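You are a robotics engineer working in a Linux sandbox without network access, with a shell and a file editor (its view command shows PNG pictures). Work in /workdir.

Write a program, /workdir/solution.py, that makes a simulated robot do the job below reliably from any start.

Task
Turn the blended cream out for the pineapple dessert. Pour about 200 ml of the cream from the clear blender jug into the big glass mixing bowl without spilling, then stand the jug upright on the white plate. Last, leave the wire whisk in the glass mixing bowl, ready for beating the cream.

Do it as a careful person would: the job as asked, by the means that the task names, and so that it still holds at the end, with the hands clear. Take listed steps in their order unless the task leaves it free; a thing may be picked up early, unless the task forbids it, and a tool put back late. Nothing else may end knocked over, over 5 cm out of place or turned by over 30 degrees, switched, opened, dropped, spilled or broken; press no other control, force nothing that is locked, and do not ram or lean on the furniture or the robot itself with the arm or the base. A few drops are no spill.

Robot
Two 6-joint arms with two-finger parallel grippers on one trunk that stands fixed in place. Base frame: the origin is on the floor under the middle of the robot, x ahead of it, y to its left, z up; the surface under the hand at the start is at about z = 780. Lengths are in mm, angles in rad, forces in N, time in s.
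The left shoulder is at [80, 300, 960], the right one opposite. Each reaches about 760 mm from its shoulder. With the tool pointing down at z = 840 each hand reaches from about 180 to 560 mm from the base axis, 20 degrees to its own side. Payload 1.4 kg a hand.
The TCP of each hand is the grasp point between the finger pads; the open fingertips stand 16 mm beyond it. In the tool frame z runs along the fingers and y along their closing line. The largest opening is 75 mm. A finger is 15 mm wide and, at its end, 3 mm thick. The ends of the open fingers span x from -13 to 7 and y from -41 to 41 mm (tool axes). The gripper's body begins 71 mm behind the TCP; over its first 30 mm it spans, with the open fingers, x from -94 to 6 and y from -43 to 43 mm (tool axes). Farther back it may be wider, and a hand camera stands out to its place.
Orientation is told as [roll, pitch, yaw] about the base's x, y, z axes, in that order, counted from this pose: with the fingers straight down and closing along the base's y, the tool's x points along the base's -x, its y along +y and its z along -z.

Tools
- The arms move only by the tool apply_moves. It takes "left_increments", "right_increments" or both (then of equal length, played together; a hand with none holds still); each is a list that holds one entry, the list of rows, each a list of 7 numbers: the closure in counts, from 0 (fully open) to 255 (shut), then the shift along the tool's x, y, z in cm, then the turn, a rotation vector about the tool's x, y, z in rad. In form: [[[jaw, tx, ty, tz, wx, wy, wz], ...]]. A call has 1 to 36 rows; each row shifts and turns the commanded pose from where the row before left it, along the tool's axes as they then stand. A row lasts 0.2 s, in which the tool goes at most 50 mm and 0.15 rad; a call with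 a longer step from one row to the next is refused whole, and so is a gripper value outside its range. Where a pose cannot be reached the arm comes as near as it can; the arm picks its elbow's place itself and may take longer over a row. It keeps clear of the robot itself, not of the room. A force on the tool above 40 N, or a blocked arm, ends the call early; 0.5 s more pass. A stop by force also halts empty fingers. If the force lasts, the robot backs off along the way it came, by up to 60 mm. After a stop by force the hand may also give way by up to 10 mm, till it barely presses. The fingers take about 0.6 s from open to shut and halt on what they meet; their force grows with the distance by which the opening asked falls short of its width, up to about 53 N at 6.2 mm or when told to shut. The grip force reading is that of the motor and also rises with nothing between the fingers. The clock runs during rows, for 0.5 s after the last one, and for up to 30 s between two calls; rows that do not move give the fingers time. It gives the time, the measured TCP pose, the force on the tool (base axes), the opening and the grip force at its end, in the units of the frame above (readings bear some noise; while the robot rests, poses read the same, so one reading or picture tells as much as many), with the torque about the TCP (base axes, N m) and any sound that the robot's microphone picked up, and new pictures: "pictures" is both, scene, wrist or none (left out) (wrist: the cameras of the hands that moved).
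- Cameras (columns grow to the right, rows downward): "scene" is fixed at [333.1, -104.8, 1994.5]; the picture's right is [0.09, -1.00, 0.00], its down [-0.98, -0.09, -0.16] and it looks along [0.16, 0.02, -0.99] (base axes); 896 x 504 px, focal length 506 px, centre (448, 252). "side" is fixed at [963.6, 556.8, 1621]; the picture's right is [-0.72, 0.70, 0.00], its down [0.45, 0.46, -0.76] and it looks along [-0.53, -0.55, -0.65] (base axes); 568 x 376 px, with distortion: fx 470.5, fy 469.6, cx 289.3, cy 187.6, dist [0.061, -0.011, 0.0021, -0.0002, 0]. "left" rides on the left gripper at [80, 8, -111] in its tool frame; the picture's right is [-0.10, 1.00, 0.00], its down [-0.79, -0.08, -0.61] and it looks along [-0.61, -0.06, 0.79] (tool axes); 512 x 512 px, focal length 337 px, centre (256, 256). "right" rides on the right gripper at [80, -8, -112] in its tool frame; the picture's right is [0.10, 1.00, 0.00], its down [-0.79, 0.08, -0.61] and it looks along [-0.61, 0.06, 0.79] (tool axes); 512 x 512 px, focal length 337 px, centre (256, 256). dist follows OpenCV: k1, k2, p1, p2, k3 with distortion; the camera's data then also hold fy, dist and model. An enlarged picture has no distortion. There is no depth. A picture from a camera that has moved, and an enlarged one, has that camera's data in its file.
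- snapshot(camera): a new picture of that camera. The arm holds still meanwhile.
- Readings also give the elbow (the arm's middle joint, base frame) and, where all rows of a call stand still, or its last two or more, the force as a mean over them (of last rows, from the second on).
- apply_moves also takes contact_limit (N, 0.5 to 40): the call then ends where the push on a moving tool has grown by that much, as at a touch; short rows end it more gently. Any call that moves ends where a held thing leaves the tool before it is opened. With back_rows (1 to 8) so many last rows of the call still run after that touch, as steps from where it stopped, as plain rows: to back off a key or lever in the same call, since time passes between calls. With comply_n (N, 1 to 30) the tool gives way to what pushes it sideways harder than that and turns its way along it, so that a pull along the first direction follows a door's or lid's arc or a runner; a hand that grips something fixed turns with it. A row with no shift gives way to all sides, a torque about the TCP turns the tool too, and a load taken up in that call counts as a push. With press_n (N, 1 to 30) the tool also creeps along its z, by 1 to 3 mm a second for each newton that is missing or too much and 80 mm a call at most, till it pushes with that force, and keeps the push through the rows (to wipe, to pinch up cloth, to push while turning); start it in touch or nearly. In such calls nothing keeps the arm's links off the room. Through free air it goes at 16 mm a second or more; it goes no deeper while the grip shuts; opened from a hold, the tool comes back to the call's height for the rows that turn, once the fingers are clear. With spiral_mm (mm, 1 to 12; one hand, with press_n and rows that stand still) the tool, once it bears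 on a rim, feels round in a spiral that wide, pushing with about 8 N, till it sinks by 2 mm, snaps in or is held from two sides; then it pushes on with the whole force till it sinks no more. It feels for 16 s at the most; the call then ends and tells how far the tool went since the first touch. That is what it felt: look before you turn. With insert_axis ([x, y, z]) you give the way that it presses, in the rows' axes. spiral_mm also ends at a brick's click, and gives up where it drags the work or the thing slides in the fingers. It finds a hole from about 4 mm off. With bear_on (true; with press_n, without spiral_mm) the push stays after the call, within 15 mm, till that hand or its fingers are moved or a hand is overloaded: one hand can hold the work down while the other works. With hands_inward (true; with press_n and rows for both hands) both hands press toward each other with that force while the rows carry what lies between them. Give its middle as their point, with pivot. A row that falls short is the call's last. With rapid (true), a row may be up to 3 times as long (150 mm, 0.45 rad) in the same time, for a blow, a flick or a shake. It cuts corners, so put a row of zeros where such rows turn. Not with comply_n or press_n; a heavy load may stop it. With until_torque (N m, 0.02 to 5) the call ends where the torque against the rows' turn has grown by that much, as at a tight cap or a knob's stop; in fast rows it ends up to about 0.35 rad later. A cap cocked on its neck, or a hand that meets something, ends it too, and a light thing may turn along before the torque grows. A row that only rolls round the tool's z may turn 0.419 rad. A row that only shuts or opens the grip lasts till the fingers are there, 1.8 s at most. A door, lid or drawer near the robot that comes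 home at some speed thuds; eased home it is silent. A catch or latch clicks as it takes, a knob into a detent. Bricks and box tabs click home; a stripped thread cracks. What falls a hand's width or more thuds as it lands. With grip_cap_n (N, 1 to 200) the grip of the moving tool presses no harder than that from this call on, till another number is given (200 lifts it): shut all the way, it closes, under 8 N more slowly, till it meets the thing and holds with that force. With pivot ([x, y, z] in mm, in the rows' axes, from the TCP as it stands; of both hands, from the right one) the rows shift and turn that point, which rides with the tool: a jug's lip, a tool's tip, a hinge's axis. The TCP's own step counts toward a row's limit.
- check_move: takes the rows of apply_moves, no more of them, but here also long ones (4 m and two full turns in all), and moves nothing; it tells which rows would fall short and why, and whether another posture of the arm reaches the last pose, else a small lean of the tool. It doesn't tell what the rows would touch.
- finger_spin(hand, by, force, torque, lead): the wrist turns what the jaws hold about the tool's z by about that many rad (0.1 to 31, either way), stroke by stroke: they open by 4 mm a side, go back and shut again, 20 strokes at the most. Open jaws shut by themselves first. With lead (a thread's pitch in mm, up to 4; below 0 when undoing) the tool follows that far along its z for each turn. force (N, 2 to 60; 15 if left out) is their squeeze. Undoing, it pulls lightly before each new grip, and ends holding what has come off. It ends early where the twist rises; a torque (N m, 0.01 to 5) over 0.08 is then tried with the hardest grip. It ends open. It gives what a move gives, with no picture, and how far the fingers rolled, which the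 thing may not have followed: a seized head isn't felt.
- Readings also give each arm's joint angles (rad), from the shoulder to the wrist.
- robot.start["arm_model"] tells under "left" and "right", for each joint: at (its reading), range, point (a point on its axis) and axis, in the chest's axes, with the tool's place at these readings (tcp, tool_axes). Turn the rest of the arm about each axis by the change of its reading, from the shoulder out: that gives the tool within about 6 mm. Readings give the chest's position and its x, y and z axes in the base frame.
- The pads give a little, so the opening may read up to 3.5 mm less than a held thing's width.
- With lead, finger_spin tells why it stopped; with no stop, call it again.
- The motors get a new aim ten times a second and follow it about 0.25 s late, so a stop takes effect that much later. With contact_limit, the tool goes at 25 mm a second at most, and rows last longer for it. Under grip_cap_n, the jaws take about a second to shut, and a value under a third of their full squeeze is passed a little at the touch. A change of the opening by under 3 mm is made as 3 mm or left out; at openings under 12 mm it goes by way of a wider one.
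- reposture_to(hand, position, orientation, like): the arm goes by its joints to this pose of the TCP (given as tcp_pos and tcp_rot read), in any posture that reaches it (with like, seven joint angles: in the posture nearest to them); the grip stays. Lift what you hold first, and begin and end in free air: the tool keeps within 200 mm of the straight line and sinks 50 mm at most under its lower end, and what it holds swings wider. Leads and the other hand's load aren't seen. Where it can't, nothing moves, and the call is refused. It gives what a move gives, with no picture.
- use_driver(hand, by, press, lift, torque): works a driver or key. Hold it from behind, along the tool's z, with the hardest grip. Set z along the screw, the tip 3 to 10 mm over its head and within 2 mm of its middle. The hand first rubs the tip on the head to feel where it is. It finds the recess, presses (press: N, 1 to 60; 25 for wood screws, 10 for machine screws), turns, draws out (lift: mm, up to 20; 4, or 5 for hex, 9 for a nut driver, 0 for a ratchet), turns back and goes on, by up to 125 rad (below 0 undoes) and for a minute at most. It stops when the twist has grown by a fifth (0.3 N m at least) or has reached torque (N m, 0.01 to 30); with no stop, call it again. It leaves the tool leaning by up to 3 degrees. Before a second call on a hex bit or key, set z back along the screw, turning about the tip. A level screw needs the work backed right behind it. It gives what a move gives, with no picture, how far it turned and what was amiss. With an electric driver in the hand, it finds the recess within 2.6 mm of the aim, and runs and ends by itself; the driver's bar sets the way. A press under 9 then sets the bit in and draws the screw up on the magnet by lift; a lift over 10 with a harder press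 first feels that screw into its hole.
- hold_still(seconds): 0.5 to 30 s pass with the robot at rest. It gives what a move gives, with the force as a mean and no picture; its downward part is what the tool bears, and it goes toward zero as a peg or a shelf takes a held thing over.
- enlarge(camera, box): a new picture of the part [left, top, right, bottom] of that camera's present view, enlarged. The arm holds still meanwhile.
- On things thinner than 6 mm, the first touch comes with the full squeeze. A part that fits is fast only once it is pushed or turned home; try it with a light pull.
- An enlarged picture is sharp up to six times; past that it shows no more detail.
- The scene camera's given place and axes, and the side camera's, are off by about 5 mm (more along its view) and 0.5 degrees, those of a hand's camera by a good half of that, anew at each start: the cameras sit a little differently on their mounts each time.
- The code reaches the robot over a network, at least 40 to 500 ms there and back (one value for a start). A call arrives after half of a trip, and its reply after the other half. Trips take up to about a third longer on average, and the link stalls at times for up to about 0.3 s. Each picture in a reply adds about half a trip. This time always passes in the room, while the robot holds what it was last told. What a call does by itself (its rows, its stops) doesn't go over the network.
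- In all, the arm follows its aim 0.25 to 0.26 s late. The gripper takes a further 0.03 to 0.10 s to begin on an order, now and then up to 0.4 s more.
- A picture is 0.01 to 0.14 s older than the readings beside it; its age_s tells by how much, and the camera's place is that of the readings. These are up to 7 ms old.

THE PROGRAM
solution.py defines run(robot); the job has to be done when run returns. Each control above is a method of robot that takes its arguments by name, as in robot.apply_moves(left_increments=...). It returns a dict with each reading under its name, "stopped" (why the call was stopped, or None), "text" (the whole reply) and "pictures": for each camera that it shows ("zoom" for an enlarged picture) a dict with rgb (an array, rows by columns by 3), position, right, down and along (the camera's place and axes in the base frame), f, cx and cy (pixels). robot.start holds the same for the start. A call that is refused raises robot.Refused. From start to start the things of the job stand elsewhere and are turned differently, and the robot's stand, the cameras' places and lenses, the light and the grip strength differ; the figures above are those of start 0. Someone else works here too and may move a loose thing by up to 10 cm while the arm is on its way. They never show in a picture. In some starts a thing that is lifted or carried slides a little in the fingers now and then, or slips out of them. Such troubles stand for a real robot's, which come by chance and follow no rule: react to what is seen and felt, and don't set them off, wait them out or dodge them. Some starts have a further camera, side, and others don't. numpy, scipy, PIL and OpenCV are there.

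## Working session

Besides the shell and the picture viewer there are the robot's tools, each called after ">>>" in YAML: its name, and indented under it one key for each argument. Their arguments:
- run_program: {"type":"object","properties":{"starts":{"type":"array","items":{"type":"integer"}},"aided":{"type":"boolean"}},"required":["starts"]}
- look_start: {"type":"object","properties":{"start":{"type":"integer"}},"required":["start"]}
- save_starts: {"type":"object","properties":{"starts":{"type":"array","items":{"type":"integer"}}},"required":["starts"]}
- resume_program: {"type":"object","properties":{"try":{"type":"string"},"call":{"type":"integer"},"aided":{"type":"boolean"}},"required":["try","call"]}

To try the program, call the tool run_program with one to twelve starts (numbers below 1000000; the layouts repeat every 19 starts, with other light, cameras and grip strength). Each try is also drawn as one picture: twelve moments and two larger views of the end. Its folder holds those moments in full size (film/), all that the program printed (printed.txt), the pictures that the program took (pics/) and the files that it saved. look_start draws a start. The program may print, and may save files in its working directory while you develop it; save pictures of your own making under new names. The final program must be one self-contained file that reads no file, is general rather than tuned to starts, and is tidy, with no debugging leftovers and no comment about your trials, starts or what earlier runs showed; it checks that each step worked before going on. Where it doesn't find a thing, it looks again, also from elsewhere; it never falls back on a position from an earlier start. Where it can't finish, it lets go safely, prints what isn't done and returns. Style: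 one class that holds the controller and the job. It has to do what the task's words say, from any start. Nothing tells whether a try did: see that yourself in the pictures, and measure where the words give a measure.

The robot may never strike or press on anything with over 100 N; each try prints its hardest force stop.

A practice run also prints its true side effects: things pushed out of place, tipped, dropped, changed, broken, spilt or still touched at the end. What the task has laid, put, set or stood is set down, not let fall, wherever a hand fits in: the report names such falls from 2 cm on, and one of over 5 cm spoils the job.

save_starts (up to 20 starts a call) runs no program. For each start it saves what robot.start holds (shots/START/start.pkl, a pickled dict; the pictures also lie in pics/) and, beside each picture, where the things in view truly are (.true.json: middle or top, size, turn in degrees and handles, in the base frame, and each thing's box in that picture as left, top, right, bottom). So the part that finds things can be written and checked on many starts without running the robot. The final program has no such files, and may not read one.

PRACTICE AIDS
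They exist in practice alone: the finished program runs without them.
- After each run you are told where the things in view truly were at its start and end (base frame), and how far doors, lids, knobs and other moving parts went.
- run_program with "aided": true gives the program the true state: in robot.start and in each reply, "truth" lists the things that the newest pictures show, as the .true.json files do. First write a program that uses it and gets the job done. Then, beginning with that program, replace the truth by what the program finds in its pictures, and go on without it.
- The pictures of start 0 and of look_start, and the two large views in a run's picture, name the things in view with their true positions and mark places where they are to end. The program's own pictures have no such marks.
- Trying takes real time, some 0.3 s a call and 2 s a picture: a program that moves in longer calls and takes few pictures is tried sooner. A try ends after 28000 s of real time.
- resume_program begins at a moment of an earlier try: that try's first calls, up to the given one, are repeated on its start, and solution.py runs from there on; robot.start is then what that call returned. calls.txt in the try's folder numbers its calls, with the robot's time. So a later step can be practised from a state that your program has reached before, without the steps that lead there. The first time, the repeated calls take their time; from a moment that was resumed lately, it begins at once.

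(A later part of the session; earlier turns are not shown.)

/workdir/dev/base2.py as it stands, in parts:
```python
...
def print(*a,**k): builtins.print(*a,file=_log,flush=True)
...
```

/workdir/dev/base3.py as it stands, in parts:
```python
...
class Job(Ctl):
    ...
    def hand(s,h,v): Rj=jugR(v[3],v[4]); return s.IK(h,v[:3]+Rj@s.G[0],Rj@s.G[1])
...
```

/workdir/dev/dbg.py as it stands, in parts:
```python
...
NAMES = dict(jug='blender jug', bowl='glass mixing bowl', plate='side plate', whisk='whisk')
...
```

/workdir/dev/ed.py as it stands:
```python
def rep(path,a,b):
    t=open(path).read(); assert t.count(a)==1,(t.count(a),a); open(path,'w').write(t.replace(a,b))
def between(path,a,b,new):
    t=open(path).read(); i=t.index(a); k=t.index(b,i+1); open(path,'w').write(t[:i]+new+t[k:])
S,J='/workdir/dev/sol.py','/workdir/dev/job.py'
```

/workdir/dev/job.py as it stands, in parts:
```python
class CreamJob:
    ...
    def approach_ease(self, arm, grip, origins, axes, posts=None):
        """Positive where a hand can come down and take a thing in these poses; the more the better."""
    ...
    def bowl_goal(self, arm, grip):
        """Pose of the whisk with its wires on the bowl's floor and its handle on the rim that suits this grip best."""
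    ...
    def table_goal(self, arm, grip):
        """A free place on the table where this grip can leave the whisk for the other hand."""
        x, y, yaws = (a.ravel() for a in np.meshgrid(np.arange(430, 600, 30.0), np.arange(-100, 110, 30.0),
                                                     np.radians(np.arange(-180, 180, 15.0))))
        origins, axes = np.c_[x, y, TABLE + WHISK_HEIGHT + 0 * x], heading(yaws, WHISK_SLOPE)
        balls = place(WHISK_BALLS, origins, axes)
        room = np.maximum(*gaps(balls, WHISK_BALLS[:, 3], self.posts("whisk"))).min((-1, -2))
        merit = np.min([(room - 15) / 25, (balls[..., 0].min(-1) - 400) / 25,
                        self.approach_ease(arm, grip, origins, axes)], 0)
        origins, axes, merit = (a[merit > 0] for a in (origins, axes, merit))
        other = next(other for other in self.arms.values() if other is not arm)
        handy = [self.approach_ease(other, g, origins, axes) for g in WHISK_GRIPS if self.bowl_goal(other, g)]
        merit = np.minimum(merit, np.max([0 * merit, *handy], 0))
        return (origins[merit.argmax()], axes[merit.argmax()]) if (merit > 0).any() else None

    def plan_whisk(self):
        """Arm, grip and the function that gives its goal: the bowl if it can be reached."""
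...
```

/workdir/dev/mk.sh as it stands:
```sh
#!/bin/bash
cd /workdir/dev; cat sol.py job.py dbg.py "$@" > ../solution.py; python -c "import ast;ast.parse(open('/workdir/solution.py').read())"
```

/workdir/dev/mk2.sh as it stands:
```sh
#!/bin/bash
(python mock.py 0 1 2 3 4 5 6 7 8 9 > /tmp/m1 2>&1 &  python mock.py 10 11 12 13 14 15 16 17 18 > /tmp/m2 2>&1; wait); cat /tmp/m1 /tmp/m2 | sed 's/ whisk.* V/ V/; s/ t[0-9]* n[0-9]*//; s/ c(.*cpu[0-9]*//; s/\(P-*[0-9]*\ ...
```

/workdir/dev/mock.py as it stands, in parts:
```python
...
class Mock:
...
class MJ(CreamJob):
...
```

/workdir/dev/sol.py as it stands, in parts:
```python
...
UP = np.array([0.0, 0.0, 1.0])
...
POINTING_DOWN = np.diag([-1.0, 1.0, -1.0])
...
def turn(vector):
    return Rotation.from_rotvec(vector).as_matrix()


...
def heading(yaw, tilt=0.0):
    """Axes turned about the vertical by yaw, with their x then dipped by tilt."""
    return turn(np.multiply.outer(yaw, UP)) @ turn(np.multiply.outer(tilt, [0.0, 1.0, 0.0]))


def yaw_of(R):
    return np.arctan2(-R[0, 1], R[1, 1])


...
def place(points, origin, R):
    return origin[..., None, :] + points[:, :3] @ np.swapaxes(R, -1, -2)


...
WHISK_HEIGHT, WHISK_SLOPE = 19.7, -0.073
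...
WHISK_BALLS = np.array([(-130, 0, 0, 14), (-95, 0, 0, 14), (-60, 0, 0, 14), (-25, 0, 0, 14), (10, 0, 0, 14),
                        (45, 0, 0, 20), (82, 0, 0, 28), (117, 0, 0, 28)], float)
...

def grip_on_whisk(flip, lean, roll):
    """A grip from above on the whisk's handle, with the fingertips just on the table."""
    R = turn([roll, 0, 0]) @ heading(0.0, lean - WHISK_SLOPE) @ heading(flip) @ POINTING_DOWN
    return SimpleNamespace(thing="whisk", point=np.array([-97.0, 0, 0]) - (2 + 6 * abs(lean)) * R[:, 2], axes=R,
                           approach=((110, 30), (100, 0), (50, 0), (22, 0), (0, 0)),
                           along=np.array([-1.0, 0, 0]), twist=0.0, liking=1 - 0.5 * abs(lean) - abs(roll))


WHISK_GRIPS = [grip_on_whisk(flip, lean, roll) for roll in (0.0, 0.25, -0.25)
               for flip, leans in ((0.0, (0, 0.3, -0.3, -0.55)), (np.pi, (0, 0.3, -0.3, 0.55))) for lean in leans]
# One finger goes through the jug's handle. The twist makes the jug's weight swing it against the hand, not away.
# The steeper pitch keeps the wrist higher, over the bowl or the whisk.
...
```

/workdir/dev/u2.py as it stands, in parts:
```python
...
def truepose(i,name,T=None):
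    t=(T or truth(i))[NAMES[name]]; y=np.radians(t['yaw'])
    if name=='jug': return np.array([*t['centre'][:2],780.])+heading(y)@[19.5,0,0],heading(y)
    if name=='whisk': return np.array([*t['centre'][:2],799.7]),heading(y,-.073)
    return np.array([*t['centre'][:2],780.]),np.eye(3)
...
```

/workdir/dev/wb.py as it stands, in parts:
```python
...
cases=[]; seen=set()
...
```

```bash
cd /workdir/dev; cat mock.py; cat dbg.py f3.py; cat lg.sh; cat sm.py
```

```text
exec(open('u2.py').read()); exec(open('job.py').read())
import traceback,os
class Mock:
    class Refused(Exception): pass
    def __init__(s,i,shift=None,cam=None):
        s.start=pickle.load(open('../shots/0/start.pkl','rb')); s.t=0; s.n=0; s.r=dict(s.start); s.notes=[]; s.world={n:truepose(i,n) for n in NAMES}; s.V=275; s.minm=9; s.maxsag=0; s.minc=(999,'')
        if cam: s.start['pictures']={**{k:s.start['pictures'][k] for k in SIDES},**{k:v for k,v in cam.items() if k!='id'}}
        for n,d in (shift or {}).items(): s.world[n]=(s.world[n][0]+d,s.world[n][1])
        s.cmd={h:(np.array(s.start[h+'_tcp_pos']),Rotation.from_euler('xyz',s.start[h+'_tcp_rot']).as_matrix()@POINTING_DOWN) for h in SIDES}
    def hold_still(s,seconds): s.t+=seconds; s.n+=1; return s.r
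    def apply_moves(s,pictures=None,**kw):
        (k,rows),=kw.items(); h=k.split('_')[0]; rows=rows[0]; assert 1<=len(rows)<=36; p,R=s.cmd[h]; arm=s.job.arms[h]
        for r in rows:
            assert np.linalg.norm(r[1:4])<=5 and np.linalg.norm(r[4:])<=.15 and np.isfinite(r).all()
            p,R=p+R@np.array(r[1:4])*10,R@turn(r[4:]); m=inverse(arm.side,p,R)[1]; s.minm=min(s.minm,m)
        s.cmd[h]=p,R; s.t+=.2*len(rows)+.7; s.n+=1; s.r=dict(s.r); s.r['stopped']=None
        a,B=forward(arm.side,arm.aim)[:2]
        if np.linalg.norm(a-p)>100: a,B=p,R
        s.r[h+'_tcp_pos']=a; s.r[h+'_tcp_rot']=Rotation.from_matrix(B@POINTING_DOWN.T).as_euler('xyz'); s.r[h+'_finger_gap']=getattr(s,'width',15) if rows[-1][0]==255 else 40
        return s.r
class MJ(CreamJob):
    def look(s,name,origin,R,*a,**k): s.robot.t+=1; return SimpleNamespace(origin=origin,R=R,score=.4,picture=None)
    def glimpse(s,name,origin,R,*a,**k): return s.look(name,origin,R)
    def view_jug(s): return [s.locate('jug')]
    def search(s,name): o,R=s.robot.world[name]; return SimpleNamespace(origin=o,R=R,score=.4,picture=None)
    def measure_cream(s,jugs,up=None): return s.robot.V,.5
    def scan(s,name,*a): return s.search(name)
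    def in_bowl(s): return np.linalg.norm((s.robot.world['whisk'][0]-s.robot.world['bowl'][0])[:2])<80
    def play(s,arm,path,load=None,jaw=None):
        path=np.array(path); held=[s.hold.nominal.thing] if s.hold else []
        m=np.minimum(path-LOWER,UPPER-path).min()
        if m<.02: s.robot.notes.append(f'!limit{m:.2f}@{sys._getframe(2).f_code.co_name}')
        if sys._getframe(1).f_code.co_name=='travel':
            c=clearance(arm.side,path,s.posts(*held)).min()
            if c<s.robot.minc[0]: s.robot.minc=(round(c),sys._getframe(2).f_code.co_name)
        r=super().play(arm,path,load,jaw)
        if s.hold and s.hold.nominal.thing=='jug' and hasattr(s.hold,'R') and sys._getframe(1).f_code.co_name=='move_jug': s.robot.dip=max(getattr(s.robot,'dip',0),abs(np.degrees(np.arcsin((forward(arm.side,path)[1]@s.hold.grip.axes.T)[:,2,1]))).max())
        s.robot.maxsag=max(s.robot.maxsag,np.linalg.norm(arm.command[0]-forward(arm.side,arm.aim)[0]))
        if s.hold and s.hold.nominal.thing=='jug': s.robot.V=min(s.robot.V,volume_kept(s.hold.pose[4]) if s.hold.pose[4]>1 else 999)
        return r
    def take_jug(s,arm,grip): s.robot.notes.append(f'take{arm.name[0]}'+("+-"[int(grip.axes[1,2]<0)]+'S'*(grip.liking<1)+'0'*(grip.twist==0) if grip.width>12 else 'RIM')); s.robot.width=grip.width; super().take_jug(arm,grip)
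    def no_plan(s,r): s.robot.notes.append('NP'); return super().no_plan(r)
    def pour_to(s,y,t): s.robot.notes.append('P%.0f'%np.degrees(y)); return super().pour_to(y,t)
    def carry_whisk(s,o,R):
        s.robot.minc=(999,''); super().carry_whisk(o,R); a=s.hold.arm; g=s.hold.nominal
        s.robot.notes.append('hov%.0f/%.0f'%(forward(a.side,a.aim)[0][2]-(o+R@g.point)[2],s.robot.wroom))
    def travel(s,arm,goal,jaw=None,carried=np.zeros((0,4))):
        if len(carried):
            real=s.play
            def pl(arm,path,load=None,jaw=None):
                p,R=forward(arm.side,path)[:2]; s.robot.wroom=np.maximum(*gaps(place(carried,p,R),carried[:,3],s.posts())).min(); return real(arm,path,load,jaw)
            s.play=pl; super().travel(arm,goal,jaw,carried); del s.play
        else: super().travel(arm,goal,jaw,carried)
    def route(s,arm,grip,start,goal,spare=0.):
        s.spare=spare; return super().route(arm,grip,start,goal,spare)
    def carry(s,goal,land=False):
        super().carry(goal,land); s.robot.notes.append('s%d'%s.spare)
    def take_whisk(s): s.robot.width=18; super().take_whisk()
    def set_down(s,g,*a): s.robot.notes.append('down%s(%d,%d,%d)'%('' if s.bearing_ease(s.hold.arm,s.hold.grip,g[:3],heading(g[3]))>-.2 else '!',*g[:2],np.degrees(g[3]))); super().set_down(g,*a)
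    def lay_whisk(s,o,R):
        g=s.hold.nominal; s.robot.notes.append(f'whisk{s.hold.arm.name[0]}{[k for k,x in enumerate(WHISK_GRIPS) if x is g][0]}y{np.degrees(yaw_of(R)):.0f}'); s.robot.world['whisk']=o,R; super().lay_whisk(o,R)
def go(i,shift=None,cam=None):
    r=Mock(i,shift,cam); j=MJ(r); r.job=j; t=time.time(); import io,contextlib; b=io.StringIO()
    try:
        with contextlib.redirect_stdout(b): j.run()
        if os.environ.get("SHOW"): print(b.getvalue()[:-90])
    except Exception as e: print(i,"EXC",repr(e),traceback.extract_tb(e.__traceback__)[-1][1:3])
    out=b.getvalue().strip(); ok=out.startswith('The cream')
    return ok,f"{i} {shift or ''} {' '.join(r.notes)} V{r.V:.0f} t{r.t:.0f} n{r.n} m{r.minm:.2f} sag{r.maxsag:.0f} dip{getattr(r,'dip',0):.0f} c{r.minc} cpu{time.time()-t:.0f} "+('' if ok else out[:70])
if __name__=='__main__':
    for i in map(int,sys.argv[1:]) if sys.argv[1:] else range(19): print(go(i)[1],flush=True)


# ======== development logging ========
import pickle, time, traceback, os
np.set_printoptions(linewidth=200, suppress=True, precision=1)
LOG = open('log.txt', 'w')
def log(*a):
    print(*a, file=LOG); LOG.flush()
class Counted:
    def __init__(s, robot, n=0): s.r = robot; s.n = n; s.start = robot.start; s.Refused = robot.Refused; s.last = robot.start; s.truth = {}; s.note(robot.start)
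    def note(s, r):
        t = r.get('truth')
        if t:
            for x in (t['things'] if isinstance(t, dict) else t): s.truth[x['name']] = x
    def __getattr__(s, k):
        f = getattr(s.r, k)
        def g(**kw):
            s.n += 1; r = f(**kw); s.last = r if 'time' in r else s.last; s.note(r)
            if r.get('stopped'): log('  !! call', s.n, 'stopped:', r['stopped'])
            for line in r.get('text', '').split('\n'):
                if 'sound' in line.lower() or 'hear' in line.lower() or 'short' in line.lower(): log('  ~~ call', s.n, line[:200])
            return r
        return g
NAMES = dict(jug='blender jug', bowl='glass mixing bowl', plate='side plate', whisk='whisk')
def fp(o, R): return '(%.0f %.0f %.0f y%.1f t%.1f s%.1f)' % (*o, np.degrees(yaw_of(R)), np.degrees(tilt_of(R)), np.degrees(np.arcsin(R[2, 1])))
def show(a):
    if isinstance(a, SimpleNamespace):
        if hasattr(a, 'side'): return a.name
        if hasattr(a, 'merit'): return show(a.pose) + ' m%.2f' % a.merit
        if hasattr(a, 'score'): return fp(a.origin, a.R) + ' %.3f' % a.score
        if hasattr(a, 'point'):
            return next((f'{n}{k}' for n in ('HANDLE_GRIPS', 'PLAIN_GRIPS', 'RIM_GRIPS', 'WHISK_GRIPS') for k, g in enumerate(globals().get(n, [])) if g is a), 'grip')
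    if isinstance(a, np.ndarray):
        if a.shape == (5,): return '[%.0f %.0f %.0f y%.1f t%.1f]' % (*a[:3], *np.degrees(a[3:]))
        if a.size > 6: return '<%s>' % 'x'.join(map(str, a.shape))
        return str(np.round(a, 2).tolist())
    if isinstance(a, (tuple, list)): return '(' + ', '.join(map(show, a)) + ')'
    if isinstance(a, (float, np.floating)): return '%.2f' % a
    if callable(a): return getattr(a, '__name__', 'fn')
    return str(a)[:60]
NEST = [0]
def traced(name):
    f = getattr(CreamJob, name, None)
    if f is None: return
    if isinstance(CreamJob.__dict__[name], staticmethod): f = (lambda f0: lambda self, *a, **k: f0(*a, **k))(f)
    def g(self, *a, **k):
        log('  ' * NEST[0] + f'[{self.robot.n}|{self.robot.last.get("time", 0):.0f}s] {name}', *map(show, a))
        NEST[0] += 1
        try: r = f(self, *a, **k)
        except RuntimeError as e:
            if NEST[0] == 1: log('  !! RAISED', e)
            raise
        finally: NEST[0] -= 1
        if r is not None: log('  ' * NEST[0] + f'  {name} ->', show(r))
        return r
    g.__name__ = name
    setattr(CreamJob, name, g)
for _n in TRACE if 'TRACE' in globals() else ('see_swung check_whisk carry_whisk tie_hanging right_jug no_plan search scan view_jug in_bowl gauge take_jug turn_jug set_down let_go carry fetch_jug reach_for pour_to pour_cream measure_cream plan_whisk measure_standing take_whisk put_back lay_whisk place_jug place_whisk recover give_up').split(): traced(_n)
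_fit = fit
FITS = []
def fit(picture, outline, origin, R, spread, rng, tries=6000, keep=3, pivot=None):
    r = _fit(picture, outline, origin, R, spread, rng, tries, keep, pivot)
    name = next((n for n, t in THINGS.items() if t.outline is outline), '?')
    cam = 'wrist' if picture['position'][2] < 1500 and picture['position'][0] < 800 and picture['rgb'].shape[0] == picture['rgb'].shape[1] else 'fixed'
    d = R.T @ (r.origin - origin)
    if keep == 1: return r
    log('  ' * NEST[0] + f'[{JOB[0].robot.n}] fit {name} {picture["camera"]}', show(r), 'd', np.round(d), np.round(np.degrees(turn_vector(R.T @ r.R)), 1))
    FITS.append((JOB[0].robot.n, name, origin, R, spread, r.origin, r.R, r.score, JOB[0].robot.truth.get(NAMES.get(name)), {k: picture[k] for k in ('f', 'cx', 'cy', 'position')})); pickle.dump(FITS, open('fits.pkl', 'wb'))
    return r
_play = CreamJob.play
def play(self, arm, path, load=None, jaw=None):
    ok = _play(self, arm, path, load, jaw)
    if VERBOSE or not ok or arm.load or (self.pose(arm)[0][2] < 1000 and len(path) and arm.aim is not None):
        p, R = self.pose(arm); a, B = forward(arm.side, arm.aim)[:2]
        log('  ' * NEST[0] + f'[{self.robot.n}] {arm.name} at', np.round(p), 'err', np.round(p - a), np.round(np.degrees(turn_vector(R @ B.T)), 1), 'lag %.0f' % np.linalg.norm(p - arm.command[0]), 'gap', self.gap(arm), 'F', self.reading[arm.name + '_contact_force'])
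    return ok
CreamJob.play = play
JOB = [None]; VERBOSE = False
def checkpoint(job, tag):
    d = {k: v for k, v in job.__dict__.items() if k not in ('robot',)}
    pickle.dump(d, open(f'ck_{tag}.pkl', 'wb')); log('CHECKPOINT', tag, 'call', job.robot.n)
def restore(robot, path):
    job = CreamJob.__new__(CreamJob); job.__dict__.update(pickle.load(open(path, 'rb'))); job.robot = Counted(robot); JOB[0] = job
    return job
def begin(robot):
    JOB[0] = CreamJob(Counted(robot)); return JOB[0]
def guarded(f):
    def run(robot):
        try: f(robot)
        except Exception: log(traceback.format_exc()); print('EXC')
    return run

_mc = CreamJob.measure_cream
def measure_cream(self, jugs, up=None):
    jugs = list(jugs)
    if len(jugs) > 1: log('   each', [show(_mc(self, [j], up)) for j in jugs])
    return _mc(self, jugs, up)
CreamJob.measure_cream = measure_cream
_ach=CreamJob.achieve
def achieve(self,step):
    r=_ach(self,step); checkpoint(self,step.__name__); return r
CreamJob.achieve=achieve
@guarded
def run(robot):
    j=begin(robot); j.run()
    if not j.hold:
        global PORTION; PORTION=0
        v=j.measure_standing(); log('FINAL keep',j.keep,'wedge',j.volume,'upright',v); print('poured', j.keep+200-v)
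    import resource; log('PEAK MB',resource.getrusage(0).ru_maxrss//1024)
#!/bin/bash
# lg.sh RUN FROM TO : compact log lines between calls
awk -v a=$2 -v b=$3 '{ if (match($0,/\[[0-9]+[]|]/)) n=substr($0,RSTART+1,RLENGTH-2)+0; if (n>=a && n<=b) print }' /workdir/runs/$1/log.txt | sed 's/  */ /g; s/\. / /g; s/\.\]/]/g' | cut -c1-${4:-150}
import sys,re,glob
# compact story of each run: takes, set-downs, big deviations of the held jug, errors
for d in sorted(glob.glob(f'/workdir/runs/{sys.argv[1]}*')):
    out=[]; held=False; gap=None; swung=False
    for l in open(d+'/log.txt'):
        m=re.search(r'\[(\d+)[]|]',l); n=m and m.group(1)
        if ' take_jug ' in l and '->' not in l: out.append(f'\n  T{n}:'+''.join(l.split()[2:]).replace('_GRIPS','').replace('HANDLE','H')); held=None
        elif re.search(r'\] carry ',l): held=True; out.append('C')
        elif re.search(r'\] let_go ',l): held=False; out.append(f'L{n}')
        elif re.search(r'\] pour_to ',l): out.append('P')
        elif '!!' in l or '~~' in l or 'Error' in l: out.append('<'+' '.join(l.split())[:70]+'>')
        elif ' gap ' in l and held is not False:
            g=float(re.search(r'gap ([\d.]+)',l).group(1))
            if g<20 and (gap is None or abs(g-gap)>.45): out.append(f'g{g}'); gap=g
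        elif "see_swung" in l: swung="->" not in l; out.append("SW") if swung else 0
        elif "fit jug" in l and held and not swung:
            s=float(re.search(r'\) (-?[\d.]+) d',l).group(1)); v=[float(x) for x in re.findall(r'-?[\d.]+',l.split(' d ')[1])]
            if max(map(abs,v[3:]))>float(sys.argv[2]) or max(map(abs,v[:3]))>25 or s<.25: out.append(f'[{n} s{s:.2f} d{v[0]:.0f},{v[1]:.0f},{v[2]:.0f} r{v[3]:.0f},{v[4]:.0f},{v[5]:.0f}]')
    print(d.split('/')[-1],' '.join(out))
```

```bash
cd /workdir; ls runs | tail -12; ls runs/072*4004* | head; cat runs/072*4004*/printed.txt; grep -n "whisk" runs/072*4004*/log.txt | cut -c1-170 | tail -20; cat dev/u2.py | head -40
```

```text
069_start8
070_start8
071_start2
071_start8
072_start4000
072_start4001
072_start4002
072_start4003
072_start4004
072_start4005
072_start4006
072_start4007
calls.txt
ck_place_jug.pkl
ck_place_whisk.pkl
ck_pour_cream.pkl
ck_put_back.pkl
ck_survey.pkl
film
film.png
fits.pkl
log.txt
Stopped because no hand can get at the whisk. Not done: leaving the whisk in the bowl, checking that the jug still stands on the plate.
poured 202.0
330:    [218] fit whisk side (521 -121 800 y98.3 t-3.9 s-0.1) 0.516 d [ 3. -0.  0.] [-0.1  0.3 -0.2]
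331:    [218|436s] plan_whisk
332:      [218|436s] no_plan no hand can get at the whisk
334:        no_plan -> no hand can get at the whisk
335:  !! RAISED no hand can get at the whisk
336:[218|436s] place_whisk
338:  [219|436s] take_whisk
339:    [220] fit whisk side (521 -124 801 y98.7 t-3.7 s0.3) 0.539 d [-3.  1.  1.] [0.4 0.5 0.4]
340:    [220|436s] plan_whisk
341:      [220|436s] no_plan no hand can get at the whisk
343:        no_plan -> no hand can get at the whisk
344:  !! RAISED no hand can get at the whisk
345:[220|436s] place_whisk
347:  [221|436s] take_whisk
348:    [222] fit whisk side (521 -121 799 y98.3 t-4.3 s-0.2) 0.515 d [ 3. -1. -1.] [-0.2 -0.1 -0.4]
349:    [222|436s] plan_whisk
350:      [222|436s] no_plan no hand can get at the whisk
352:        no_plan -> no hand can get at the whisk
353:  !! RAISED no hand can get at the whisk
354:CHECKPOINT place_whisk call 222
exec(open('/workdir/dev/sol.py').read())
from util import *
import glob,pickle,time,sys
np.set_printoptions(linewidth=200,suppress=True,precision=2)
NAMES=dict(jug='blender jug',bowl='glass mixing bowl',plate='side plate',whisk='whisk')
def truepose(i,name,T=None):
    t=(T or truth(i))[NAMES[name]]; y=np.radians(t['yaw'])
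    if name=='jug': return np.array([*t['centre'][:2],780.])+heading(y)@[19.5,0,0],heading(y)
    if name=='whisk': return np.array([*t['centre'][:2],799.7]),heading(y,-.073)
    return np.array([*t['centre'][:2],780.]),np.eye(3)
def draw(c,o,R,M,s=1,im=None,col=(255,0,0)):
    im=cv2.resize(c['rgb'],None,fx=s,fy=s,interpolation=cv2.INTER_CUBIC) if im is None else im
    u,v,_=trace(c,M,o[None],R[None])
    for a,b in zip(u[0],v[0]):
        if abs(a)<3000 and abs(b)<3000: cv2.circle(im,(int(((a+.5)*s-.5)*16),int(((b+.5)*s-.5)*16)),16,col,-1,cv2.LINE_AA,4)
    return im
def pic(path,near,outline=None):
    c=load(path.replace('.png','')); c['maps']=line_maps(c,near,np.arange(4.)[:,None]*np.ones(10) if outline is None else outline); return c
def fp(o, R): return '(%.0f %.0f %.0f y%.1f t%.1f s%.1f)' % (*o, np.degrees(yaw_of(R)), np.degrees(tilt_of(R)), np.degrees(np.arcsin(R[2, 1])))
rng=np.random.default_rng(0)
def runfits(run):
    """fits logged in a run, each with its picture path"""
    F=pickle.load(open(f'/workdir/runs/{run}/fits.pkl','rb')); P=[p for p in sorted(glob.glob(f'/workdir/runs/{run}/pics/*.png')) if not p.split('/')[-1].startswith('000')]
    return F,P
def fitpics(run):
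    """(fit tuple, picture path) for each logged fit"""
    F,P=runfits(run); C=[json.load(open(p[:-4]+'.json')) for p in P]; out=[]; k=0
    for f in F:
        for j in range(k,len(P)):
            c=C[j]
            if np.allclose(c['position'],f[9]['position'],atol=.06 if c['f']<400 else 30) and abs(c['f']-f[9]['f'])<.1 and abs(c['cx']-f[9]['cx'])<.1 and abs(c['cy']-f[9]['cy'])<.1:
                out.append((f,P[j])); k=j+1; break
    return out
```

View /workdir/runs/072_start4004/film.png

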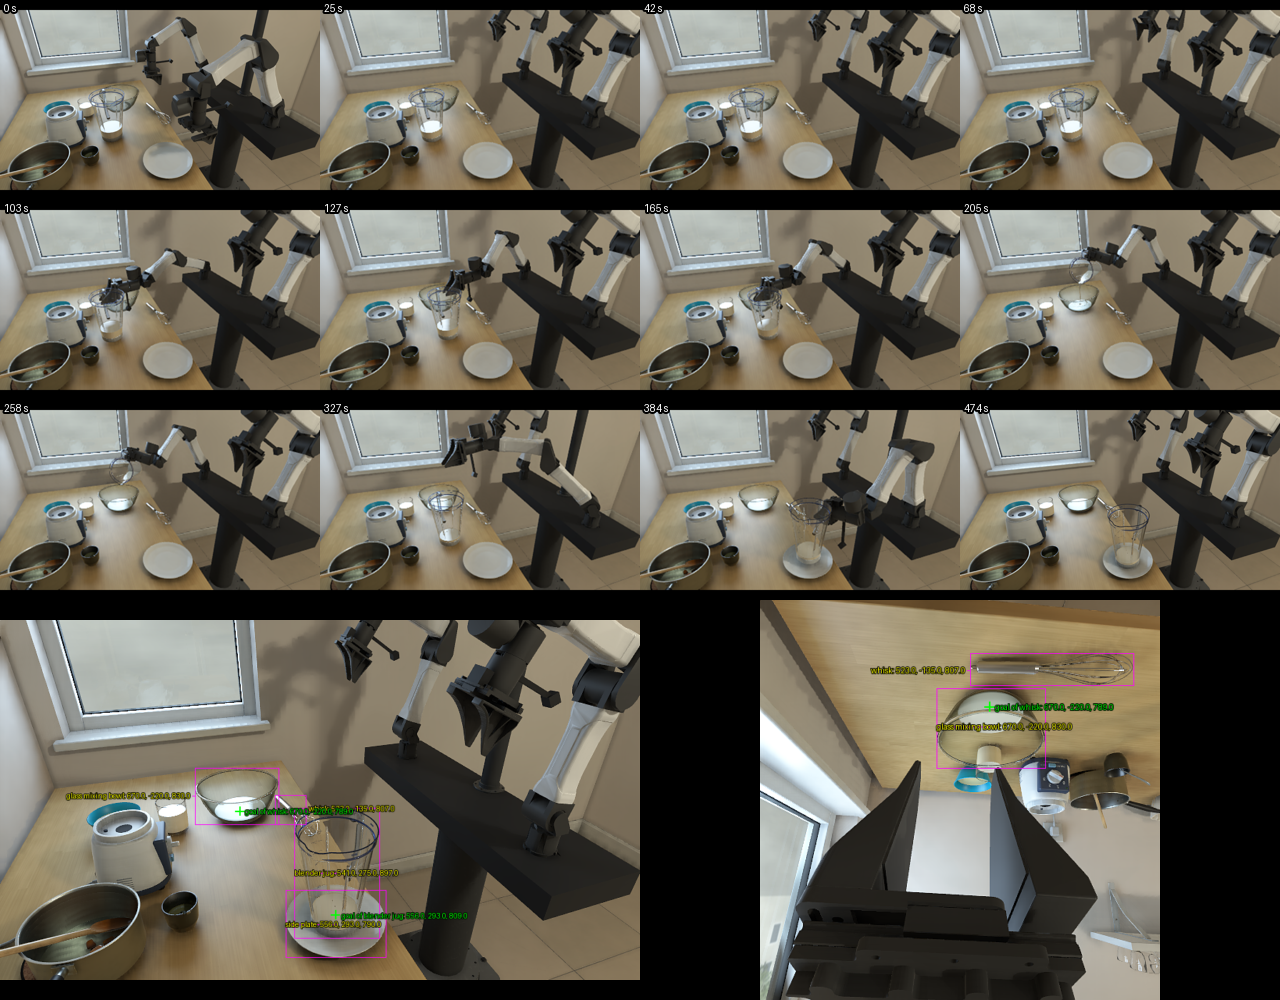

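```bash
cd /workdir; grep -n "fit whisk" runs/072_start4004/log.txt | cut -c1-110 | head -8; cd dev; cat > w1.py <<'E'
exec(open('mock.py').read().split("if __name__")[0])
for i in range(19):
    w,b,p=(truepose(i,n) for n in ('whisk','bowl','plate'))
    print(i,w[0][:2].round(),round(np.degrees(yaw_of(w[1]))),b[0][:2].round(),p[0][:2].round())
E
python w1.py; cd ..; grep -l "has been moved\|was not where" runs/*/log.txt | wc -l;  grep -h "RAISED" runs/0[4-7]*/log.txt | sort | uniq -c | sort -rn | head -20
```

```text
29:    [20] fit whisk right (508 -39 793 y103.6 t-6.2 s2.1) 0.426 d [ 47. -19. -10.] [ 10.9   0.4 103.1]
31:  [22] fit whisk side (486 -45 800 y99.1 t-4.2 s0.5) 0.493 d [-1. 23. -0.] [ 0.2 -0.  -4.5]
33:[23] fit whisk side (486 -52 779 y98.2 t-4.5 s-0.6) 0.489 d [ -9.   0. -20.] [-0.7 -0.3 -0.9]
34:[24] fit whisk scene (483 -57 793 y99.0 t-4.0 s0.2) 0.464 d [-12.   4.  -5.] [ 0.2  0.2 -0.2]
68:    [40] fit whisk side (486 -45 799 y98.2 t-5.0 s-0.7) 0.512 d [-1.  0. -1.] [-0.8 -0.8 -0.9]
99:    [67] fit whisk side (486 -45 799 y98.2 t-4.6 s-0.7) 0.484 d [ 0. -0. -0.] [-0.7 -0.4  0.1]
205:    [151] fit whisk side (486 -46 800 y98.1 t-4.3 s-0.6) 0.510 d [-1.  0.  0.] [-0.6 -0.1 -0. ]
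271:    [198] fit whisk side (484 -41 801 y98.9 t-3.9 s0.3) 0.504 d [5. 1. 1.] [0.4 0.3 0.8]
0 [372. -78.] -91 [ 581. -351.] [468. 302.]
1 [446. -65.] 89 [ 563. -398.] [494. 236.]
2 [460. -80.] -90 [ 620. -270.] [570. 210.]
3 [ 441. -139.] -98 [ 627. -265.] [533. 309.]
4 [410. -80.] -90 [ 550. -405.] [482. 248.]
5 [410. -30.] -90 [ 583. -256.] [457. 320.]
6 [410. -80.] -90 [ 530. -377.] [481. 249.]
7 [445. -45.] 83 [ 629. -253.] [629. 239.]
8 [447.   8.] 83 [ 620. -170.] [502. 357.]
9 [483.  53.] -106 [ 608. -345.] [518. 316.]
10 [392. -41.] -90 [ 570. -170.] [459. 363.]
11 [460.  20.] -90 [ 620. -170.] [494. 347.]
12 [460. -30.] -90 [ 632. -338.] [588. 282.]
13 [ 401. -120.] -92 [ 585. -241.] [442. 204.]
14 [488. -55.] 99 [ 670. -220.] [556. 293.]
15 [410. -30.] -90 [ 565. -343.] [461. 344.]
16 [438. -22.] -89 [ 613. -195.] [571. 275.]
17 [429.  12.] 93 [ 592. -338.] [482. 307.]
18 [410. -30.] -90 [ 583. -223.] [485. 338.]
23
      9   !! RAISED the whisk has slipped out of the fingers
      8   !! RAISED the plate has been moved
      8   !! RAISED the jug does not show over the bowl
      8   !! RAISED no hand can get at the whisk
      7   !! RAISED there is no place to pass the jug on
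      7   !! RAISED the jug is nowhere to be seen
      6   !! RAISED the whisk has been moved
      6   !! RAISED the arm with the jug was stopped
      3   !! RAISED the fingers have no good hold on the jug
      2   !! RAISED the whisk does not lie in the bowl
      2   !! RAISED the jug has slipped out of the fingers
      2   !! RAISED the jug has shifted in the fingers
      1   !! RAISED the whisk has slid or swung round in the fingers
      1   !! RAISED the jug has slid or swung round in the fingers
      1   !! RAISED no hand can get at the jug
```

```bash
cd /workdir/dev; cat > w2.py <<'E'
exec(open('mock.py').read().split("if __name__")[0])
rg=np.random.default_rng(1); cases=[]
for i in range(19):
    w,b,p=(truepose(i,n) for n in ('whisk','bowl','plate')); k=0
    while k<14:
        a=rg.uniform(0,2*np.pi); d=rg.uniform(50,100)*np.array([np.cos(a),np.sin(a),0]); o=w[0]+d
        B=place(WHISK_BALLS,o,w[1]); r=WHISK_BALLS[:,3]-4
        if B[:,0].min()<365: continue
        gb=(np.linalg.norm(B[:,:2]-b[0][:2],axis=1)-r-116).min(); gp=(np.linalg.norm(B[:,:2]-p[0][:2],axis=1)-r-100).min()
        if min(gb,gp)<2: continue
        cases.append((i,o,gb,gp)); k+=1
part=int(sys.argv[1]); res={}
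for i,o,gb,gp in cases[part::2]:
    r=Mock(i); j=MJ(r); r.job=j
    j.seen={n:truepose(i,n) for n in NAMES}; j.seen['whisk']=o,j.seen['whisk'][1]; j.back=max(700,j.seen['jug'][0][0]+50)
    j.seen['jug']=j.seen['plate'][0]+7*UP,heading(0.)
    out='none'
    for t in range(3):
        try:
            arm,g,gf=j.plan_whisk(); k=[k for k,x in enumerate(WHISK_GRIPS) if x is g][0]
            out=f'{gf.__name__}{t}'+('' if k<24 else '+'); break
        except RuntimeError: pass
    res[out]=res.get(out,0)+1
    if out not in('bowl_goal0','table_goal0'): print(i,o[:2].round(),round(np.degrees(yaw_of(j.seen['whisk'][1]))),'gb%.0f gp%.0f'%(gb,gp),out,k if out!='none' else '')
print(res)
E
time (python w2.py 0 > /tmp/m1 & python w2.py 1 > /tmp/m2; wait); cat /tmp/m1 /tmp/m2
```

```text
8 [479. -78.] 83 gb26 gp195 bowl_goal1 22
14 [ 500. -152.] 99 gb31 gp214 bowl_goal1 20
{'bowl_goal0': 126, 'table_goal0': 5, 'bowl_goal1': 2}
{'bowl_goal0': 131, 'table_goal0': 2}
real	0m30.363s
user	0m48.761s
sys	0m0.548s
```

```bash
cd /workdir/dev; sed -e 's/while k<14:/for _ in range(400):/; s/if min(gb,gp)<2: continue/if not 2<min(gb,gp)<35 or k>5: continue/' w2.py > w3.py; time (python w3.py 0 > /tmp/m1 & python w3.py 1 > /tmp/m2; wait); cat /tmp/m1 /tmp/m2
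```

```text
7 [531. -63.] 83 gb3 gp80 bowl_goal1 16
8 [492. -28.] 83 gb18 gp145 bowl_goal2 16
14 [ 521. -125.] 99 gb7 gp183 none 
{'bowl_goal0': 50, 'bowl_goal1': 1, 'bowl_goal2': 1, 'table_goal0': 4, 'none': 1}
7 [ 497. -105.] 83 gb23 gp132 bowl_goal1 16
8 [497. -25.] 83 gb14 gp143 bowl_goal2 16
9 [553.  86.] -106 gb190 gp17 table_goal1 9
14 [517. -97.] 99 gb7 gp157 bowl_goal2 17
14 [ 508. -138.] 99 gb22 gp199 bowl_goal2 16
{'bowl_goal0': 47, 'bowl_goal1': 1, 'bowl_goal2': 3, 'table_goal0': 5, 'table_goal1': 1}
real	0m16.547s
user	0m26.089s
sys	0m0.619s
```

```bash
cd /workdir/dev; cat > /tmp/e.py <<'E'
exec(open('/workdir/dev/ed.py').read())
between(S,'def grip_on_whisk','# One finger goes through','''def grip_on_whisk(x, flip, lean, roll, liking):
    """A grip from above on the whisk's handle, with the fingertips just on the table."""
    R = turn([roll, 0, 0]) @ heading(0.0, lean - WHISK_SLOPE) @ heading(flip) @ POINTING_DOWN
    return SimpleNamespace(thing="whisk", point=np.array([x, 0, 0]) - (2 + 6 * abs(lean)) * R[:, 2], axes=R,
                           approach=((110, 30), (100, 0), (50, 0), (22, 0), (0, 0)), along=np.array([-1.0, 0, 0]),
                           twist=0.0, liking=liking * (1 - 0.5 * abs(lean) - abs(roll)))


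# The handle is taken near its end, or near its neck where the end lies close by something.
WHISK_GRIPS = [grip_on_whisk(x, flip, lean, roll, liking) for x, liking in ((-97.0, 1.0), (-42.0, 0.15))
               for roll in (0.0, 0.25, -0.25, 0.45, -0.45)
               for flip, leans in ((0.0, (0, 0.3, -0.3, -0.55)), (np.pi, (0, 0.3, -0.3, 0.55))) for lean in leans]
''')
rep(J,'''        other = next(other for other in self.arms.values() if other is not arm)
        handy = [self.approach_ease(other, g, origins, axes) for g in WHISK_GRIPS if self.bowl_goal(other, g)]
''','''        handy = [self.approach_ease(*taker, origins, axes) for taker in product(self.arms.values(), WHISK_GRIPS[:24])
                 if self.bowl_goal(*taker)]
''')
rep(J,'can leave the whisk for the other hand.','can leave the whisk for one that reaches the bowl.')
E
python /tmp/e.py; sed -i "s/if out not in('bowl_goal0','table_goal0')/if out not in('bowl_goal0',)/" w3.py;  time (python w3.py 0 > /tmp/m1 & python w3.py 1 > /tmp/m2; wait); cat /tmp/m1 /tmp/m2
```

```text
7 [531. -63.] 83 gb3 gp80 table_goal0+ 56
8 [505.  38.] 83 gb27 gp80 bowl_goal0+ 34
8 [492. -28.] 83 gb18 gp145 table_goal0+ 56
11 [505.  51.] -90 gb15 gp57 bowl_goal0+ 31
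11 [500.  62.] -90 gb26 gp45 bowl_goal0+ 31
12 [507.  38.] -90 gb147 gp30 bowl_goal0+ 31
14 [519.  -3.] 99 gb32 gp65 bowl_goal0+ 34
14 [551.   5.] 99 gb12 gp50 table_goal0+ 33
14 [ 521. -125.] 99 gb7 gp183 table_goal0+ 72
{'bowl_goal0': 48, 'table_goal0+': 4, 'bowl_goal0+': 5}
2 [479.  14.] -90 gb79 gp3 bowl_goal0+ 31
7 [ 497. -105.] 83 gb23 gp132 bowl_goal0+ 34
8 [497. -25.] 83 gb14 gp143 table_goal0+ 56
8 [504.  21.] 83 gb20 gp97 bowl_goal0+ 34
9 [553.  86.] -106 gb190 gp17 table_goal0+ 53
11 [453.  98.] -90 gb85 gp16 bowl_goal0+ 31
11 [532.  85.] -90 gb24 gp28 table_goal0+ 25
12 [503.  50.] -90 gb161 gp23 bowl_goal0+ 31
12 [517.  51.] -90 gb156 gp13 bowl_goal0+ 31
12 [528.  25.] -90 gb128 gp31 bowl_goal0+ 31
14 [517. -97.] 99 gb7 gp157 table_goal0+ 56
14 [ 493. -121.] 99 gb34 gp186 bowl_goal0+ 34
14 [ 508. -138.] 99 gb22 gp199 table_goal0+ 56
16 [510.  36.] -89 gb13 gp16 bowl_goal0+ 31
{'bowl_goal0': 43, 'bowl_goal0+': 9, 'table_goal0+': 5}
real	0m33.099s
user	0m57.378s
sys	0m0.646s
```

```bash
cd /workdir/dev; sed -i 's/for roll in (0.0, 0.25, -0.25, 0.45, -0.45)/for roll in (0.0, 0.25, -0.25)/' sol.py;  sed -i "s/if out not in('bowl_goal0',)/if out not in('bowl_goal0','table_goal0')/; s/k>5/k>11/; s/<35 or/<25 or/" w3.py;  time (python w3.py 0 > /tmp/m1 & python w3.py 1 > /tmp/m2; wait); cat /tmp/m1 /tmp/m2
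```

```text
7 [ 505. -121.] 83 gb14 gp144 table_goal0+ 40
7 [ 517. -105.] 83 gb3 gp124 table_goal0+ 40
7 [ 506. -117.] 83 gb13 gp140 table_goal0+ 40
8 [505.  -2.] 83 gb10 gp120 table_goal0+ 42
8 [498. -37.] 83 gb12 gp155 table_goal0+ 40
9 [553.  86.] -106 gb190 gp17 table_goal0+ 37
14 [ 508. -138.] 99 gb22 gp199 table_goal0+ 40
14 [ 518. -130.] 99 gb11 gp189 table_goal0+ 41
14 [518. -96.] 99 gb5 gp156 table_goal0+ 40
{'bowl_goal0': 86, 'table_goal0+': 9, 'table_goal0': 14}
7 [531. -63.] 83 gb3 gp80 table_goal0+ 40
7 [ 497. -105.] 83 gb23 gp132 table_goal0+ 40
7 [522. -80.] 83 gb5 gp100 table_goal0+ 40
8 [497. -25.] 83 gb14 gp143 table_goal0+ 40
8 [492. -28.] 83 gb18 gp145 table_goal0+ 40
8 [487. -66.] 83 gb19 gp184 table_goal1+ 40
8 [503. -17.] 83 gb9 gp134 table_goal0+ 40
9 [530.  77.] -106 gb189 gp14 table_goal0+ 37
9 [542.  79.] -106 gb187 gp17 table_goal0+ 37
11 [541.  70.] -90 gb6 gp45 table_goal0+ 32
14 [517. -97.] 99 gb7 gp157 table_goal0+ 40
14 [ 521. -125.] 99 gb7 gp183 table_goal0+ 41
14 [ 518. -127.] 99 gb11 gp186 table_goal0+ 40
14 [ 508. -125.] 99 gb20 gp186 table_goal0+ 40
{'bowl_goal0': 86, 'table_goal0+': 13, 'table_goal1+': 1, 'table_goal0': 8}
real	1m8.648s
user	2m3.521s
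sys	0m0.615s
```

```bash
cd /workdir/dev; ./mk2.sh | grep -v "V7" ; ./mk.sh f3.py
```

```text
(no output)
```

>>> run_program:
  starts: [4001,4004]

```text
start 4001: the program ran to its end; ended at 631 s after 306 calls; force stops 0; side effects: none; picture: runs/073_start4001/film.png
truly, at the start (base frame, mm): blender jug middle [680.0, 70.0, 891.0], turned 175.0 degrees; glass mixing bowl middle [620.0, -170.0, 830.0], turned -90.0 degrees; side plate middle [494.0, 347.0, 790.0], turned -74.0 degrees; whisk middle [460.0, 20.0, 807.0], turned -90.0 degrees; teaspoon middle [792.0, 274.0, 834.0], turned -75.0 degrees; small black cup middle [798.0, 245.0, 808.0], turned -90.0 degrees; drinking glass middle [808.0, -140.0, 826.0], turned -90.0 degrees
truly, at the end (base frame, mm): blender jug middle [501.0, 364.0, 897.0], turned -98.0 degrees; glass mixing bowl middle [620.0, -175.0, 830.0], turned -90.0 degrees; side plate middle [494.0, 347.0, 790.0], turned -74.0 degrees; whisk middle [614.0, 124.0, 807.0], turned -63.0 degrees
truly, parts that move: blender speed dial turns from 0 (shut) to 135 (open) degrees: 0 at the start, 0 to 0 on the way, 0 at the end; pulse button slides from 0 (shut) to 3 (open) mm: -0 at the start, -0 to -0 on the way, -0 at the end; jug safety pin slides from 0 (shut) to 5 (open) mm: -0 at the start, -0 to -0 on the way, -0 at the end
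Stopped because no hand can get at the whisk. Not done: leaving the whisk in the bowl, checking that the jug still stands on the plate.
poured 207.0

start 4004: the program ran to its end; ended at 523 s after 257 calls; force stops 0; side effects: none; picture: runs/073_start4004/film.png
truly, at the start (base frame, mm): blender jug middle [751.0, 30.0, 891.0], turned 95.0 degrees; glass mixing bowl middle [670.0, -220.0, 830.0], turned -90.0 degrees; side plate middle [556.0, 293.0, 790.0], turned -174.0 degrees; whisk middle [488.0, -55.0, 807.0], turned 99.0 degrees
truly, at the end (base frame, mm): blender jug middle [545.0, 276.0, 897.0], turned 47.0 degrees; glass mixing bowl middle [670.0, -220.0, 830.0], turned -90.0 degrees; side plate middle [556.0, 293.0, 790.0], turned -174.0 degrees; whisk middle [655.0, -271.0, 866.0], turned 71.0 degrees
truly, parts that move: blender speed dial turns from 0 (shut) to 135 (open) degrees: 0 at the start, 0 to 0 on the way, 0 at the end; pulse button slides from 0 (shut) to 3 (open) mm: -0 at the start, -0 to -0 on the way, -0 at the end; jug safety pin slides from 0 (shut) to 5 (open) mm: -0 at the start, -0 to -0 on the way, -0 at the end
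The cream is poured (about 209 ml), the jug stands on the plate and the whisk lies in the bowl.
poured 215.0
```

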